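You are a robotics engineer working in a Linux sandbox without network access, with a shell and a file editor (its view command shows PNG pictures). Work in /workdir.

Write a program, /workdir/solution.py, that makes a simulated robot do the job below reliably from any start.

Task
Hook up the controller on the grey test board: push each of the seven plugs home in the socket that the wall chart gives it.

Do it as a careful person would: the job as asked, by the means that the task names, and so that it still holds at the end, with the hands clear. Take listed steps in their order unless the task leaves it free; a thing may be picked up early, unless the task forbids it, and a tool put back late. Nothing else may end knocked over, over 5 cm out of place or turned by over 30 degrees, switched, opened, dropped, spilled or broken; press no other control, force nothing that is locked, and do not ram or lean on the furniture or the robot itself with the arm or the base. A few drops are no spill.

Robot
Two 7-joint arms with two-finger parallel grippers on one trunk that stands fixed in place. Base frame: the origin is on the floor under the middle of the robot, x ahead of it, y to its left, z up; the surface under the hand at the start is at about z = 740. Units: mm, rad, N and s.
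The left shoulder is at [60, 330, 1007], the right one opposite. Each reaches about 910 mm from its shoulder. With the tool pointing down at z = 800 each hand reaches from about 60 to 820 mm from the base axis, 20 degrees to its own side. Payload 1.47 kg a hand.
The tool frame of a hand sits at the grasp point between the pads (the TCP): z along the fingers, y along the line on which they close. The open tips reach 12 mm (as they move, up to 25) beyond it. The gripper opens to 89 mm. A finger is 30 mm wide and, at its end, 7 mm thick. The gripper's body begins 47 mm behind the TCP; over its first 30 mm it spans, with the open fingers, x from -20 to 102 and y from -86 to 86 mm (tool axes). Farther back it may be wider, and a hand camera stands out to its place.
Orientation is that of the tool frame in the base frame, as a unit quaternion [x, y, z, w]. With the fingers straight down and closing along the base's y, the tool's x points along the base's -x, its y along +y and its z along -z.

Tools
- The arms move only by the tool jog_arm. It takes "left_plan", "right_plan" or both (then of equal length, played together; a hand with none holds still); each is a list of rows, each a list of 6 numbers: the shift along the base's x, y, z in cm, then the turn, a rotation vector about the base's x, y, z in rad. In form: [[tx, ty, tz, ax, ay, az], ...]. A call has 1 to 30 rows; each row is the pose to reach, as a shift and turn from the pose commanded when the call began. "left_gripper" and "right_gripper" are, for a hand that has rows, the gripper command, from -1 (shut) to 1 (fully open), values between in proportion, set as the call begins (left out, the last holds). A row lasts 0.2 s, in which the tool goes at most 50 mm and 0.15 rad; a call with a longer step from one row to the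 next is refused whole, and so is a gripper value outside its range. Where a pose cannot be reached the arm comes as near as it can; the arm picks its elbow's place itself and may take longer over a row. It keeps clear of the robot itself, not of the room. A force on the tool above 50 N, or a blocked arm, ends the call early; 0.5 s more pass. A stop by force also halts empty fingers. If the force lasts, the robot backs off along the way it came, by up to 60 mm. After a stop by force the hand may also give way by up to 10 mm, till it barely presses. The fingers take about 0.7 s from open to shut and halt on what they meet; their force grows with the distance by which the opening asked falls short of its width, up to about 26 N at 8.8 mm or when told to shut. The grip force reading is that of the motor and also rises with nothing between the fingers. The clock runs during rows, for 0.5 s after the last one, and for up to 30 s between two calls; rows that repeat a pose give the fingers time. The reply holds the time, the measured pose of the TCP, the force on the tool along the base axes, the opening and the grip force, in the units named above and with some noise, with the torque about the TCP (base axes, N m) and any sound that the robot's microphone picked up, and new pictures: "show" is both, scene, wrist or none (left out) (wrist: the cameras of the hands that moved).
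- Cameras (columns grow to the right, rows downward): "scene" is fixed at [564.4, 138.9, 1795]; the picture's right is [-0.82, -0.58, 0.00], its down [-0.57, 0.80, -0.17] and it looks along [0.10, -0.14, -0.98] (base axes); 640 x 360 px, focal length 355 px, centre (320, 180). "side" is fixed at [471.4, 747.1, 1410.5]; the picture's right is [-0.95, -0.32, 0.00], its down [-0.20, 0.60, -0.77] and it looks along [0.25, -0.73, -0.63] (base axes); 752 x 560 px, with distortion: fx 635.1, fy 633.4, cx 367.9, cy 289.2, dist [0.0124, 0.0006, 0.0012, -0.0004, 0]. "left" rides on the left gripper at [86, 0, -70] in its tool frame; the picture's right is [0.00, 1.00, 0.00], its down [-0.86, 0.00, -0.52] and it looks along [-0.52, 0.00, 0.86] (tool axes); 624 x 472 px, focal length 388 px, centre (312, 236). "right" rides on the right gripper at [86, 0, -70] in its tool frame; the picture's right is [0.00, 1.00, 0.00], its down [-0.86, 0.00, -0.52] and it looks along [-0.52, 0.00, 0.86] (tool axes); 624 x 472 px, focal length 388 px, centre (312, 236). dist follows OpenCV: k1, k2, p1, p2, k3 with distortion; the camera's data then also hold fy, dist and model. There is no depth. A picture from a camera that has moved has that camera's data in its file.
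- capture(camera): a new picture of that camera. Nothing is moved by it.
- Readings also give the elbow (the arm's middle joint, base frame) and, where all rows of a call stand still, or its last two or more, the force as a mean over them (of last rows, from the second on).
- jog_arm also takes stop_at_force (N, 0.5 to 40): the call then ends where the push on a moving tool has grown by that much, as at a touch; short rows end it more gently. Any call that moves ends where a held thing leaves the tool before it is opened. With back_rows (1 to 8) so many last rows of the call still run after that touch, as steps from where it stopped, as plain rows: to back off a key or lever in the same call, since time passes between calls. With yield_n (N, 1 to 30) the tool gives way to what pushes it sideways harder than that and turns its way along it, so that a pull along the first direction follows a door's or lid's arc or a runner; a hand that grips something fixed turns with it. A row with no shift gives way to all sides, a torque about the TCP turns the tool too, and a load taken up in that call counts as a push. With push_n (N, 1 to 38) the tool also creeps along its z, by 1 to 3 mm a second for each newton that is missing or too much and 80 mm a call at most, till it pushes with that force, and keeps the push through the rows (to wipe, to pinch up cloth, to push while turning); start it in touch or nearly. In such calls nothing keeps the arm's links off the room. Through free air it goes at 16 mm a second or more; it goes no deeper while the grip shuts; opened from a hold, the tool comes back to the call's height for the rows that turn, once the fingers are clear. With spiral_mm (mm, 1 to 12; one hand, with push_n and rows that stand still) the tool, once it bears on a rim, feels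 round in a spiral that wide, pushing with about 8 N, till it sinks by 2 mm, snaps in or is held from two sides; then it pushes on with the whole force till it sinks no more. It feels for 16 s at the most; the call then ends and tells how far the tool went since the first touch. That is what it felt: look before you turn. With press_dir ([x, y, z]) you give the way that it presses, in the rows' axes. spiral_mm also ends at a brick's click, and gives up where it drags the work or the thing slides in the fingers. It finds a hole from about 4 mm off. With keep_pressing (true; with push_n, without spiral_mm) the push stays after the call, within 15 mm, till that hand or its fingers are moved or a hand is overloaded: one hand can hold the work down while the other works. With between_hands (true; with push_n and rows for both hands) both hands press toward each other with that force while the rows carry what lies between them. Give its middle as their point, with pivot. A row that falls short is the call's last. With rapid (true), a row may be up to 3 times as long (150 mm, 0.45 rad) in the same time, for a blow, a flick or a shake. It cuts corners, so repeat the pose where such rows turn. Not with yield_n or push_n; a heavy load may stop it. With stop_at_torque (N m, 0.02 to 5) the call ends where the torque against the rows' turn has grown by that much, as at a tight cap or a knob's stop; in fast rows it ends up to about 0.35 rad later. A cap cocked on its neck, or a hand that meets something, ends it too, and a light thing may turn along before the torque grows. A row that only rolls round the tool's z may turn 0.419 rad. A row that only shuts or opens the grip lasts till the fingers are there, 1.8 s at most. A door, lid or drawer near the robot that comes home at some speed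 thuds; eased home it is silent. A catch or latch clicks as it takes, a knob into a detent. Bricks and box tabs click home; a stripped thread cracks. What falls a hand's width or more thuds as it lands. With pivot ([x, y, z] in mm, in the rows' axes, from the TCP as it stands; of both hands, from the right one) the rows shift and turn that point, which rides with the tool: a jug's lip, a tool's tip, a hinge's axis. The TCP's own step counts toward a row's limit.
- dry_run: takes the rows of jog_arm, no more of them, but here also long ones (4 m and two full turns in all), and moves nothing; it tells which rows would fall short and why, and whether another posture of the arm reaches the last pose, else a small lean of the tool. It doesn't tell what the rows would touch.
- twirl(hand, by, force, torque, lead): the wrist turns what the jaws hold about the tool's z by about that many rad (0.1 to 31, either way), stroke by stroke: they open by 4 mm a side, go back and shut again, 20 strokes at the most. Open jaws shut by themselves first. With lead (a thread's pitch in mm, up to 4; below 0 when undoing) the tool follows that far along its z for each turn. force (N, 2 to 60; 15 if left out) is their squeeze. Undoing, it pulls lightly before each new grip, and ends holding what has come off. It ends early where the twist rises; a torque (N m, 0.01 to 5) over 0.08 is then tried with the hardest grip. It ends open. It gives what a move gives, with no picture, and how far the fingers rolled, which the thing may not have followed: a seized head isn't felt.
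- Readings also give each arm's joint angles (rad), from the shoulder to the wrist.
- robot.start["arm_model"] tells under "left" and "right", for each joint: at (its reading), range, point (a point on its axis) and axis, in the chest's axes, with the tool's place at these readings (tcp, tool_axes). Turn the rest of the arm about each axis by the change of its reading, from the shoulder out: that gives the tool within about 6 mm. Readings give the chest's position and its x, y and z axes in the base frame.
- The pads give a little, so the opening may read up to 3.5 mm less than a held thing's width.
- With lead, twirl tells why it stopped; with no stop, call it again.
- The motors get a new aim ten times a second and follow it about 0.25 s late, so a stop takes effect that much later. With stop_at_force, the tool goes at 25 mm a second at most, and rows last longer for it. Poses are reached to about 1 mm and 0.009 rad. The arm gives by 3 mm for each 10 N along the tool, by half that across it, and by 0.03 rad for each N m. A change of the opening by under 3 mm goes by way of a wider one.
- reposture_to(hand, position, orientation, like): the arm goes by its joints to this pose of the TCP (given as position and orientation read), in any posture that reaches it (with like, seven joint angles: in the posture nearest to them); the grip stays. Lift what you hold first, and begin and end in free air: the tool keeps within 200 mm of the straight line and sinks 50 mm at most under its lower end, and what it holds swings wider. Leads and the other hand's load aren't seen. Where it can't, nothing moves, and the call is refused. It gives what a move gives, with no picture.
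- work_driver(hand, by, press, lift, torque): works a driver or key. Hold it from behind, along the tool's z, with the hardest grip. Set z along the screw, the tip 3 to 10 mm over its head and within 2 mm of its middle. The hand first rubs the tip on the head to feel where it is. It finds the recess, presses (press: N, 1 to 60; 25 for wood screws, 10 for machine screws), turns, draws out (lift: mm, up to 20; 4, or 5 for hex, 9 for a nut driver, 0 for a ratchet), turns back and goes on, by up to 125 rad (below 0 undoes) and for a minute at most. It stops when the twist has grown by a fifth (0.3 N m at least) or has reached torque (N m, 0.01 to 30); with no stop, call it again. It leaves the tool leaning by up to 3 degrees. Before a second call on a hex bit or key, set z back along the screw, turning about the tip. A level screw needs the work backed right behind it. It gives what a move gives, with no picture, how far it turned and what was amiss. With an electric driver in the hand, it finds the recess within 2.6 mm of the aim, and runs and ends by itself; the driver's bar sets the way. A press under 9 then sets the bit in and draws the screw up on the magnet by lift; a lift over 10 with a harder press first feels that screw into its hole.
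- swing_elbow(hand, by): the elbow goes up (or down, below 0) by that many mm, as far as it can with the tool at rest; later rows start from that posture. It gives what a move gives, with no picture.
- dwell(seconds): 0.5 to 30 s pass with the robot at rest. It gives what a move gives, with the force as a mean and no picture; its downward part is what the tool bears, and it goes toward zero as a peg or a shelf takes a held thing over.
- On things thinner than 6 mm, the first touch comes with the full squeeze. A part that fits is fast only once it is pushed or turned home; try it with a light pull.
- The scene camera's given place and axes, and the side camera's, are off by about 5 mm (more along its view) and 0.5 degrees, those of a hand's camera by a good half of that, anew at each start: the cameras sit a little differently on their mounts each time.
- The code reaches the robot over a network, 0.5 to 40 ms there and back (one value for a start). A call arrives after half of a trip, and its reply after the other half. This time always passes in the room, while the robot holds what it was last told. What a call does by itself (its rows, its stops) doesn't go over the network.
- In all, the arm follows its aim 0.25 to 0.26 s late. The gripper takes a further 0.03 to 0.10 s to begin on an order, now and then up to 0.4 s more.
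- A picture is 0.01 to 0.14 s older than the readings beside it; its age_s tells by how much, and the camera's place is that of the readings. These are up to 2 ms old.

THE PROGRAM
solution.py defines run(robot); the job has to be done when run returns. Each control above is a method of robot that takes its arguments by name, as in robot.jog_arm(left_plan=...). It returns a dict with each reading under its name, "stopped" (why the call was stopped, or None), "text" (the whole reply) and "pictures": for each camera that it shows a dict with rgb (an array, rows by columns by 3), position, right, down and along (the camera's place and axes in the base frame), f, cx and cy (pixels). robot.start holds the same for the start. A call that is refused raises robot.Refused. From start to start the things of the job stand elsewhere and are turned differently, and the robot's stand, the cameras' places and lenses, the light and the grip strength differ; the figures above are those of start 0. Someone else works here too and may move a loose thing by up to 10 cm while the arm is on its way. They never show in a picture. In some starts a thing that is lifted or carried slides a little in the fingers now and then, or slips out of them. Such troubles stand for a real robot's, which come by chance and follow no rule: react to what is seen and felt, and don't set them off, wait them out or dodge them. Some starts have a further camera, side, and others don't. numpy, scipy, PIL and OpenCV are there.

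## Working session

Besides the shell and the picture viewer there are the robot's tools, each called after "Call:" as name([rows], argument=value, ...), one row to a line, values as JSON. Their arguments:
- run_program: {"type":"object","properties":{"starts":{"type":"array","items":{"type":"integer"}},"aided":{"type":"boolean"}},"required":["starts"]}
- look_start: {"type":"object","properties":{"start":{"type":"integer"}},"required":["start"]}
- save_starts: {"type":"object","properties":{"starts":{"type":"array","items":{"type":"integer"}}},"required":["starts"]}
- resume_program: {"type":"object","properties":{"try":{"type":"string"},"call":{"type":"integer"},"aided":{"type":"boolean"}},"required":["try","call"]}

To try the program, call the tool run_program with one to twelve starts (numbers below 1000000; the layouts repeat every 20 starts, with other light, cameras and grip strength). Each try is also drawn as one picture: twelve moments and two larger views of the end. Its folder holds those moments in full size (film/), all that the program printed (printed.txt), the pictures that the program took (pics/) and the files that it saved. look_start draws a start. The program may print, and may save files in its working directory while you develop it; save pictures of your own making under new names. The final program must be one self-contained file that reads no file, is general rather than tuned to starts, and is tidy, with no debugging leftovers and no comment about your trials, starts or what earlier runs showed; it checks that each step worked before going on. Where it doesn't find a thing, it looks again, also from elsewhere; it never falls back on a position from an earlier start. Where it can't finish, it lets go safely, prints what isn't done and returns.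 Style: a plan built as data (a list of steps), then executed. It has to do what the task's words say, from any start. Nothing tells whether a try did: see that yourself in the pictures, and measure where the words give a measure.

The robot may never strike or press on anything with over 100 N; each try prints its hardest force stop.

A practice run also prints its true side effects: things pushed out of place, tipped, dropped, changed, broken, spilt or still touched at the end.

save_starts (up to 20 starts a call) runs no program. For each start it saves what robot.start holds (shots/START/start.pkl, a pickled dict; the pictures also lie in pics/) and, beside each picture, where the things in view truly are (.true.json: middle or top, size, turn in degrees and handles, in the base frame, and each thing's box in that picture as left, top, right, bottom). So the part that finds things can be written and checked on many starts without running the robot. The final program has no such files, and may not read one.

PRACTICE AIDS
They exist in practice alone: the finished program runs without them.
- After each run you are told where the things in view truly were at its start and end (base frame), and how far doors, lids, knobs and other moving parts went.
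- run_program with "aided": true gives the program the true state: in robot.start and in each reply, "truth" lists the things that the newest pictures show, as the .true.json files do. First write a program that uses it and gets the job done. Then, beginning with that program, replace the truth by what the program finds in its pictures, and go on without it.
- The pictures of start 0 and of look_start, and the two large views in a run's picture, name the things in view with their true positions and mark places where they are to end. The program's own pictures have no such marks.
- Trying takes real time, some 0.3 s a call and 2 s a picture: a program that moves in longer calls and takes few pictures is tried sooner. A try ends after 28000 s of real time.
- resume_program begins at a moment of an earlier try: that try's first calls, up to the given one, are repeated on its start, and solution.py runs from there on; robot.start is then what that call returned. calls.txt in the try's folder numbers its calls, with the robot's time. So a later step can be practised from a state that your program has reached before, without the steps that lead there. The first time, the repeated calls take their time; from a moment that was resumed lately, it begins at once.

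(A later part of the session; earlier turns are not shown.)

Call:
run_program(starts=[610,611,612,613,614,615,616,617,618,619])

```text
start 610: the program ran to its end; ended at 460 s after 296 calls; force stops 0; side effects: none; picture: runs/033_start610/film.png
truly, at the start (base frame, mm): red lead middle [626.0, 169.0, 749.0]; red lead plug middle [604.0, 124.0, 751.0], turned -91.0 degrees; yellow lead middle [549.0, 158.0, 751.0]; yellow lead plug middle [596.0, 76.0, 751.0], turned -98.0 degrees; green lead middle [512.0, 135.0, 750.0]; green lead plug middle [597.0, 31.0, 750.0], turned -96.0 degrees; purple lead middle [517.0, -145.0, 750.0]; purple lead plug middle [615.0, -26.0, 750.0], turned -82.0 degrees; blue lead middle [553.0, -171.0, 747.0]; blue lead plug middle [613.0, -60.0, 750.0], turned -88.0 degrees; orange lead middle [586.0, -209.0, 752.0]; orange lead plug middle [630.0, -148.0, 750.0], turned -98.0 degrees; black lead middle [649.0, -206.0, 752.0]; black lead plug middle [599.0, -195.0, 752.0], turned -89.0 degrees; lithium cell middle [533.0, -427.0, 775.0], turned -90.0 degrees; lithium cell middle [599.0, -427.0, 775.0], turned -90.0 degrees
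truly, at the end (base frame, mm): red lead middle [652.0, 144.0, 753.0]; red lead plug middle [689.0, 82.0, 765.0], turned -90.0 degrees; yellow lead middle [598.0, 118.0, 754.0]; yellow lead plug middle [689.0, 36.0, 764.0], turned -90.0 degrees; green lead middle [553.0, 163.0, 754.0]; green lead plug middle [689.0, 128.0, 765.0], turned -90.0 degrees; purple lead middle [555.0, -149.0, 753.0]; purple lead plug middle [689.0, -56.0, 765.0], turned -90.0 degrees; blue lead middle [578.0, -202.0, 751.0]; blue lead plug middle [689.0, -148.0, 765.0], turned -90.0 degrees; orange lead middle [637.0, -134.0, 758.0]; orange lead plug middle [689.0, -10.0, 765.0], turned -90.0 degrees; black lead middle [676.0, -169.0, 756.0]; black lead plug middle [689.0, -101.0, 765.0], turned -90.0 degrees; yellow nut driver middle [558.0, 413.0, 809.0], turned -90.0 degrees; lithium cell middle [533.0, -427.0, 775.0], turned -90.0 degrees
All seven plugs are home.

start 611: the program ran to its end; ended at 459 s after 284 calls; force stops 0; side effects: none; picture: runs/033_start611/film.png
truly, at the start (base frame, mm): red lead middle [623.0, 219.0, 749.0]; red lead plug middle [588.0, 186.0, 751.0], turned -78.0 degrees; yellow lead middle [549.0, 209.0, 751.0]; yellow lead plug middle [596.0, 133.0, 751.0], turned -93.0 degrees; green lead middle [515.0, 186.0, 750.0]; green lead plug middle [605.0, 85.0, 750.0], turned -97.0 degrees; purple lead middle [507.0, -95.0, 750.0]; purple lead plug middle [593.0, 32.0, 750.0], turned -81.0 degrees; blue lead middle [542.0, -134.0, 747.0]; blue lead plug middle [595.0, -31.0, 750.0], turned -90.0 degrees; orange lead middle [572.0, -165.0, 752.0]; orange lead plug middle [583.0, -96.0, 750.0], turned -96.0 degrees; black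 lead middle [664.0, -169.0, 751.0]; black lead plug middle [659.0, -150.0, 750.0], turned -83.0 degrees; yellow nut driver middle [558.0, 463.0, 809.0], turned -90.0 degrees; lithium cell middle [533.0, -377.0, 775.0], turned -90.0 degrees
truly, at the end (base frame, mm): red lead middle [653.0, 198.0, 754.0]; red lead plug middle [689.0, 132.0, 765.0], turned -89.0 degrees; yellow lead middle [598.0, 168.0, 755.0]; yellow lead plug middle [689.0, 86.0, 765.0], turned -90.0 degrees; green lead middle [553.0, 213.0, 755.0]; green lead plug middle [689.0, 178.0, 765.0], turned -90.0 degrees; purple lead middle [555.0, -98.0, 755.0]; purple lead plug middle [689.0, -6.0, 765.0], turned -90.0 degrees; blue lead middle [578.0, -150.0, 751.0]; blue lead plug middle [689.0, -98.0, 765.0], turned -90.0 degrees; orange lead middle [638.0, -84.0, 760.0]; orange lead plug middle [689.0, 40.0, 765.0], turned -90.0 degrees; black lead middle [675.0, -106.0, 753.0]; black lead plug middle [689.0, -52.0, 765.0], turned -90.0 degrees; yellow nut driver middle [558.0, 463.0, 809.0], turned -90.0 degrees; lithium cell middle [533.0, -377.0, 775.0], turned -90.0 degrees
All seven plugs are home.

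start 612: the program ran to its end; ended at 382 s after 248 calls; force stops 0; side effects: none; picture: runs/033_start612/film.png
truly, at the start (base frame, mm): red lead middle [631.0, 274.0, 749.0]; red lead plug middle [627.0, 237.0, 751.0], turned -81.0 degrees; yellow lead middle [538.0, 278.0, 751.0]; yellow lead plug middle [566.0, 205.0, 751.0], turned -96.0 degrees; green lead middle [485.0, 249.0, 749.0]; green lead plug middle [556.0, 157.0, 750.0], turned -93.0 degrees; purple lead middle [500.0, -45.0, 750.0]; purple lead plug middle [575.0, 83.0, 750.0], turned -83.0 degrees; blue lead middle [531.0, -80.0, 747.0]; blue lead plug middle [561.0, 24.0, 750.0], turned -91.0 degrees; orange lead middle [573.0, -107.0, 752.0]; orange lead plug middle [585.0, -25.0, 750.0], turned -89.0 degrees; black lead middle [653.0, -99.0, 751.0]; black lead plug middle [620.0, -61.0, 750.0], turned -84.0 degrees; lithium cell middle [533.0, -327.0, 775.0], turned -90.0 degrees; lithium cell middle [599.0, -327.0, 775.0], turned -90.0 degrees
truly, at the end (base frame, mm): red lead middle [652.0, 243.0, 753.0]; red lead plug middle [689.0, 182.0, 765.0], turned -90.0 degrees; yellow lead middle [598.0, 218.0, 755.0]; yellow lead plug middle [689.0, 136.0, 765.0], turned -90.0 degrees; green lead middle [554.0, 261.0, 754.0]; green lead plug middle [689.0, 228.0, 765.0], turned -90.0 degrees; purple lead middle [555.0, -48.0, 755.0]; purple lead plug middle [689.0, 44.0, 765.0], turned -90.0 degrees; blue lead middle [578.0, -97.0, 751.0]; blue lead plug middle [689.0, -48.0, 765.0], turned -90.0 degrees; orange lead middle [636.0, -35.0, 760.0]; orange lead plug middle [689.0, 90.0, 765.0], turned -90.0 degrees; black lead middle [674.0, -64.0, 753.0];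 black lead plug middle [689.0, -2.0, 764.0], turned -90.0 degrees; lithium cell middle [533.0, -327.0, 775.0], turned -90.0 degrees; lithium cell middle [533.0, -391.0, 775.0], turned -90.0 degrees
All seven plugs are home.

start 613: the program ran to its end; ended at 455 s after 285 calls; force stops 0; side effects: none; picture: runs/033_start613/film.png
truly, at the start (base frame, mm): red lead middle [635.0, 236.0, 749.0]; red lead plug middle [640.0, 206.0, 751.0], turned -85.0 degrees; yellow lead middle [565.0, 215.0, 751.0]; yellow lead plug middle [639.0, 152.0, 751.0], turned -95.0 degrees; green lead middle [504.0, 198.0, 750.0]; green lead plug middle [595.0, 103.0, 750.0], turned -105.0 degrees; purple lead middle [510.0, -97.0, 750.0]; purple lead plug middle [602.0, 22.0, 750.0], turned -83.0 degrees; blue lead middle [535.0, -126.0, 747.0]; blue lead plug middle [564.0, -13.0, 750.0], turned -90.0 degrees; orange lead middle [573.0, -156.0, 752.0]; orange lead plug middle [580.0, -71.0, 750.0], turned -87.0 degrees; black lead middle [648.0, -159.0, 751.0]; black lead plug middle [602.0, -132.0, 750.0], turned -82.0 degrees; lithium cell middle [533.0, -377.0, 775.0], turned -90.0 degrees; lithium cell middle [599.0, -377.0, 775.0], turned -90.0 degrees
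truly, at the end (base frame, mm): red lead middle [652.0, 191.0, 753.0]; red lead plug middle [689.0, 132.0, 765.0], turned -90.0 degrees; yellow lead middle [598.0, 169.0, 756.0]; yellow lead plug middle [689.0, 86.0, 765.0], turned -90.0 degrees; green lead middle [554.0, 211.0, 755.0]; green lead plug middle [689.0, 178.0, 765.0], turned -90.0 degrees; purple lead middle [555.0, -98.0, 754.0]; purple lead plug middle [689.0, -6.0, 765.0], turned -90.0 degrees; blue lead middle [578.0, -150.0, 751.0]; blue lead plug middle [689.0, -98.0, 765.0], turned -90.0 degrees; orange lead middle [635.0, -85.0, 759.0]; orange lead plug middle [689.0, 40.0, 765.0], turned -90.0 degrees; black lead middle [675.0, -120.0, 756.0]; black lead plug middle [689.0, -51.0, 765.0], turned -90.0 degrees; yellow nut driver middle [558.0, 463.0, 809.0], turned -90.0 degrees; lithium cell middle [533.0, -377.0, 775.0], turned -90.0 degrees
plug_in: a finger met something beside the red plug
All seven plugs are home.

start 614: the program ran to its end; ended at 426 s after 265 calls; force stops 0; side effects: none; picture: runs/033_start614/film.png
truly, at the start (base frame, mm): red lead middle [620.0, 218.0, 749.0]; red lead plug middle [568.0, 178.0, 751.0], turned -87.0 degrees; yellow lead middle [558.0, 213.0, 751.0]; yellow lead plug middle [624.0, 149.0, 751.0], turned -94.0 degrees; green lead middle [491.0, 185.0, 750.0]; green lead plug middle [548.0, 70.0, 750.0], turned -99.0 degrees; purple lead middle [509.0, -90.0, 750.0]; purple lead plug middle [588.0, 38.0, 750.0], turned -89.0 degrees; blue lead middle [541.0, -122.0, 747.0]; blue lead plug middle [584.0, -17.0, 750.0], turned -92.0 degrees; orange lead middle [579.0, -142.0, 752.0]; orange lead plug middle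 [596.0, -50.0, 750.0], turned -91.0 degrees; black lead middle [647.0, -148.0, 752.0]; black lead plug middle [598.0, -117.0, 750.0], turned -90.0 degrees; yellow nut driver middle [558.0, 463.0, 809.0], turned -90.0 degrees; lithium cell middle [533.0, -377.0, 775.0], turned -90.0 degrees
truly, at the end (base frame, mm): red lead middle [654.0, 206.0, 753.0]; red lead plug middle [689.0, 132.0, 765.0], turned -90.0 degrees; yellow lead middle [598.0, 166.0, 755.0]; yellow lead plug middle [689.0, 86.0, 765.0], turned -90.0 degrees; green lead middle [553.0, 213.0, 755.0]; green lead plug middle [689.0, 178.0, 765.0], turned -90.0 degrees; purple lead middle [555.0, -99.0, 754.0]; purple lead plug middle [689.0, -6.0, 765.0], turned -90.0 degrees; blue lead middle [578.0, -147.0, 751.0]; blue lead plug middle [689.0, -98.0, 765.0], turned -90.0 degrees; orange lead middle [634.0, -86.0, 760.0]; orange lead plug middle [689.0, 40.0, 765.0], turned -90.0 degrees; black lead middle [675.0, -122.0, 756.0]; black lead plug middle [689.0, -52.0, 766.0], turned -90.0 degrees; yellow nut driver middle [558.0, 463.0, 809.0], turned -90.0 degrees; lithium cell middle [533.0, -377.0, 775.0], turned -90.0 degrees
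All seven plugs are home.

start 615: the program ran to its end; ended at 389 s after 248 calls; force stops 0; side effects: none; picture: runs/033_start615/film.png
truly, at the start (base frame, mm): red lead middle [621.0, 273.0, 749.0]; red lead plug middle [582.0, 237.0, 751.0], turned -88.0 degrees; yellow lead middle [561.0, 247.0, 751.0]; yellow lead plug middle [623.0, 171.0, 751.0], turned -87.0 degrees; green lead middle [482.0, 248.0, 749.0]; green lead plug middle [545.0, 153.0, 750.0], turned -90.0 degrees; purple lead middle [518.0, -45.0, 750.0]; purple lead plug middle [621.0, 66.0, 750.0], turned -85.0 degrees; blue lead middle [533.0, -82.0, 747.0]; blue lead plug middle [563.0, 31.0, 750.0], turned -86.0 degrees; orange lead middle [571.0, -101.0, 752.0]; orange lead plug middle [573.0, -24.0, 750.0], turned -101.0 degrees; black lead middle [645.0, -104.0, 752.0]; black lead plug middle [588.0, -73.0, 750.0], turned -86.0 degrees; yellow nut driver middle [558.0, 513.0, 809.0], turned -90.0 degrees; lithium cell middle [533.0, -327.0, 775.0], turned -90.0 degrees
truly, at the end (base frame, mm): red lead middle [653.0, 249.0, 754.0]; red lead plug middle [689.0, 182.0, 765.0], turned -90.0 degrees; yellow lead middle [598.0, 220.0, 756.0]; yellow lead plug middle [689.0, 136.0, 765.0], turned -90.0 degrees; green lead middle [553.0, 262.0, 755.0]; green lead plug middle [689.0, 228.0, 765.0], turned -90.0 degrees; purple lead middle [555.0, -47.0, 754.0]; purple lead plug middle [689.0, 44.0, 765.0], turned -90.0 degrees; blue lead middle [578.0, -101.0, 751.0]; blue lead plug middle [689.0, -48.0, 765.0], turned -90.0 degrees; orange lead middle [634.0, -36.0, 760.0]; orange lead plug middle [689.0, 90.0, 765.0], turned -90.0 degrees; black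 lead middle [675.0, -77.0, 755.0]; black lead plug middle [689.0, -2.0, 765.0], turned -90.0 degrees; lithium cell middle [533.0, -327.0, 775.0], turned -90.0 degrees; lithium cell middle [533.0, -391.0, 775.0], turned -90.0 degrees
All seven plugs are home.

start 616: the program ran to its end; ended at 438 s after 280 calls; force stops 0; side effects: none; picture: runs/033_start616/film.png
truly, at the start (base frame, mm): red lead middle [622.0, 269.0, 749.0]; red lead plug middle [584.0, 229.0, 751.0], turned -87.0 degrees; yellow lead middle [551.0, 260.0, 751.0]; yellow lead plug middle [602.0, 183.0, 751.0], turned -96.0 degrees; green lead middle [515.0, 237.0, 750.0]; green lead plug middle [608.0, 139.0, 750.0], turned -97.0 degrees; purple lead middle [525.0, -41.0, 750.0]; purple lead plug middle [626.0, 77.0, 750.0], turned -90.0 degrees; blue lead middle [533.0, -82.0, 748.0]; blue lead plug middle [565.0, 27.0, 750.0], turned -81.0 degrees; orange lead middle [589.0, -86.0, 752.0]; orange lead plug middle [623.0, 3.0, 750.0], turned -96.0 degrees; black lead middle [647.0, -106.0, 752.0]; black lead plug middle [600.0, -86.0, 750.0], turned -87.0 degrees; lithium cell middle [533.0, -327.0, 775.0], turned -90.0 degrees; yellow nut driver middle [558.0, 513.0, 809.0], turned -90.0 degrees
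truly, at the end (base frame, mm): red lead middle [653.0, 249.0, 753.0]; red lead plug middle [689.0, 182.0, 765.0], turned -90.0 degrees; yellow lead middle [598.0, 218.0, 756.0]; yellow lead plug middle [689.0, 136.0, 765.0], turned -90.0 degrees; green lead middle [553.0, 262.0, 755.0]; green lead plug middle [689.0, 228.0, 765.0], turned -90.0 degrees; purple lead middle [555.0, -49.0, 753.0]; purple lead plug middle [689.0, 44.0, 765.0], turned -90.0 degrees; blue lead middle [579.0, -95.0, 751.0]; blue lead plug middle [689.0, -48.0, 765.0], turned -90.0 degrees; orange lead middle [637.0, -36.0, 757.0]; orange lead plug middle [689.0, 90.0, 765.0], turned -90.0 degrees; black lead middle [675.0, -70.0, 757.0]; black lead plug middle [689.0, -2.0, 765.0], turned -90.0 degrees; lithium cell middle [533.0, -327.0, 775.0], turned -90.0 degrees; lithium cell middle [533.0, -391.0, 775.0], turned -90.0 degrees
All seven plugs are home.

start 617: the program ran to its end; ended at 446 s after 285 calls; force stops 0; side effects: none; picture: runs/033_start617/film.png
truly, at the start (base frame, mm): red lead middle [636.0, 271.0, 749.0]; red lead plug middle [643.0, 233.0, 751.0], turned -78.0 degrees; yellow lead middle [540.0, 273.0, 751.0]; yellow lead plug middle [571.0, 197.0, 751.0], turned -96.0 degrees; green lead middle [503.0, 245.0, 750.0]; green lead plug middle [592.0, 161.0, 750.0], turned -91.0 degrees; purple lead middle [499.0, -37.0, 750.0]; purple lead plug middle [553.0, 102.0, 750.0], turned -87.0 degrees; blue lead middle [554.0, -56.0, 747.0]; blue lead plug middle [599.0, 68.0, 750.0], turned -90.0 degrees; orange lead middle [594.0, -97.0, 752.0]; orange lead plug middle [643.0, -17.0, 750.0], turned -94.0 degrees; black lead middle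 [663.0, -117.0, 751.0]; black lead plug middle [657.0, -94.0, 750.0], turned -85.0 degrees; lithium cell middle [533.0, -327.0, 775.0], turned -90.0 degrees; lithium cell middle [599.0, -327.0, 775.0], turned -90.0 degrees
truly, at the end (base frame, mm): red lead middle [652.0, 244.0, 753.0]; red lead plug middle [689.0, 182.0, 765.0], turned -90.0 degrees; yellow lead middle [598.0, 218.0, 755.0]; yellow lead plug middle [689.0, 136.0, 765.0], turned -90.0 degrees; green lead middle [554.0, 261.0, 754.0]; green lead plug middle [689.0, 228.0, 765.0], turned -90.0 degrees; purple lead middle [555.0, -50.0, 754.0]; purple lead plug middle [689.0, 44.0, 765.0], turned -90.0 degrees; blue lead middle [578.0, -101.0, 751.0]; blue lead plug middle [689.0, -48.0, 765.0], turned -90.0 degrees; orange lead middle [637.0, -37.0, 757.0]; orange lead plug middle [689.0, 90.0, 765.0], turned -90.0 degrees; black lead middle [675.0, -57.0, 756.0]; black lead plug middle [689.0, -2.0, 765.0], turned -90.0 degrees; lithium cell middle [533.0, -327.0, 775.0], turned -90.0 degrees; lithium cell middle [533.0, -391.0, 775.0], turned -90.0 degrees
set_aside: a finger met something beside the green plug
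All seven plugs are home.

start 618: the program ran to its end; ended at 423 s after 272 calls; force stops 0; side effects: none; picture: runs/033_start618/film.png
truly, at the start (base frame, mm): red lead middle [629.0, 223.0, 749.0]; red lead plug middle [621.0, 188.0, 751.0], turned -79.0 degrees; yellow lead middle [547.0, 208.0, 751.0]; yellow lead plug middle [590.0, 132.0, 751.0], turned -89.0 degrees; green lead middle [500.0, 186.0, 750.0]; green lead plug middle [571.0, 74.0, 750.0], turned -100.0 degrees; purple lead middle [525.0, -91.0, 750.0]; purple lead plug middle [624.0, 36.0, 750.0], turned -80.0 degrees; blue lead middle [548.0, -123.0, 747.0]; blue lead plug middle [605.0, -16.0, 750.0], turned -83.0 degrees; orange lead middle [574.0, -146.0, 752.0]; orange lead plug middle [574.0, -52.0, 750.0], turned -100.0 degrees; black lead middle [660.0, -162.0, 751.0]; black lead plug middle [645.0, -141.0, 750.0], turned -90.0 degrees; lithium cell middle [533.0, -377.0, 775.0], turned -90.0 degrees; lithium cell middle [599.0, -377.0, 775.0], turned -90.0 degrees
truly, at the end (base frame, mm): red lead middle [652.0, 193.0, 753.0]; red lead plug middle [689.0, 132.0, 765.0], turned -90.0 degrees; yellow lead middle [598.0, 168.0, 756.0]; yellow lead plug middle [689.0, 86.0, 765.0], turned -90.0 degrees; green lead middle [553.0, 213.0, 755.0]; green lead plug middle [689.0, 178.0, 765.0], turned -90.0 degrees; purple lead middle [555.0, -98.0, 754.0]; purple lead plug middle [689.0, -6.0, 765.0], turned -90.0 degrees; blue lead middle [579.0, -144.0, 752.0]; blue lead plug middle [689.0, -98.0, 765.0], turned -90.0 degrees; orange lead middle [632.0, -86.0, 761.0]; orange lead plug middle [689.0, 40.0, 765.0], turned -90.0 degrees; black lead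 middle [676.0, -106.0, 755.0]; black lead plug middle [689.0, -52.0, 765.0], turned -90.0 degrees; yellow nut driver middle [558.0, 463.0, 809.0], turned -90.0 degrees; lithium cell middle [533.0, -377.0, 775.0], turned -90.0 degrees
All seven plugs are home.

start 619: the program ran to its end; ended at 441 s after 280 calls; force stops 0; side effects: none; picture: runs/033_start619/film.png
truly, at the start (base frame, mm): red lead middle [626.0, 190.0, 749.0]; red lead plug middle [608.0, 173.0, 751.0], turned -87.0 degrees; yellow lead middle [550.0, 169.0, 751.0]; yellow lead plug middle [600.0, 96.0, 751.0], turned -91.0 degrees; green lead middle [492.0, 138.0, 750.0]; green lead plug middle [554.0, 22.0, 750.0], turned -103.0 degrees; purple lead middle [513.0, -146.0, 750.0]; purple lead plug middle [606.0, -23.0, 750.0], turned -82.0 degrees; blue lead middle [545.0, -179.0, 747.0]; blue lead plug middle [602.0, -75.0, 750.0], turned -82.0 degrees; orange lead middle [593.0, -188.0, 752.0]; orange lead plug middle [639.0, -109.0, 750.0], turned -97.0 degrees; black lead middle [656.0, -195.0, 751.0]; black lead plug middle [632.0, -157.0, 750.0], turned -88.0 degrees; lithium cell middle [533.0, -427.0, 775.0], turned -90.0 degrees; yellow nut driver middle [558.0, 413.0, 809.0], turned -90.0 degrees
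truly, at the end (base frame, mm): red lead middle [653.0, 139.0, 754.0]; red lead plug middle [689.0, 82.0, 765.0], turned -90.0 degrees; yellow lead middle [598.0, 120.0, 756.0]; yellow lead plug middle [689.0, 36.0, 765.0], turned -90.0 degrees; green lead middle [553.0, 163.0, 755.0]; green lead plug middle [689.0, 128.0, 765.0], turned -90.0 degrees; purple lead middle [555.0, -148.0, 755.0]; purple lead plug middle [689.0, -56.0, 765.0], turned -90.0 degrees; blue lead middle [579.0, -195.0, 751.0]; blue lead plug middle [689.0, -148.0, 765.0], turned -90.0 degrees; orange lead middle [636.0, -135.0, 761.0]; orange lead plug middle [689.0, -10.0, 765.0], turned -90.0 degrees; black lead middle [674.0, -162.0, 754.0]; black lead plug middle [689.0, -102.0, 765.0], turned -90.0 degrees; yellow nut driver middle [558.0, 413.0, 809.0], turned -90.0 degrees; lithium cell middle [533.0, -427.0, 775.0], turned -90.0 degrees
All seven plugs are home.
```

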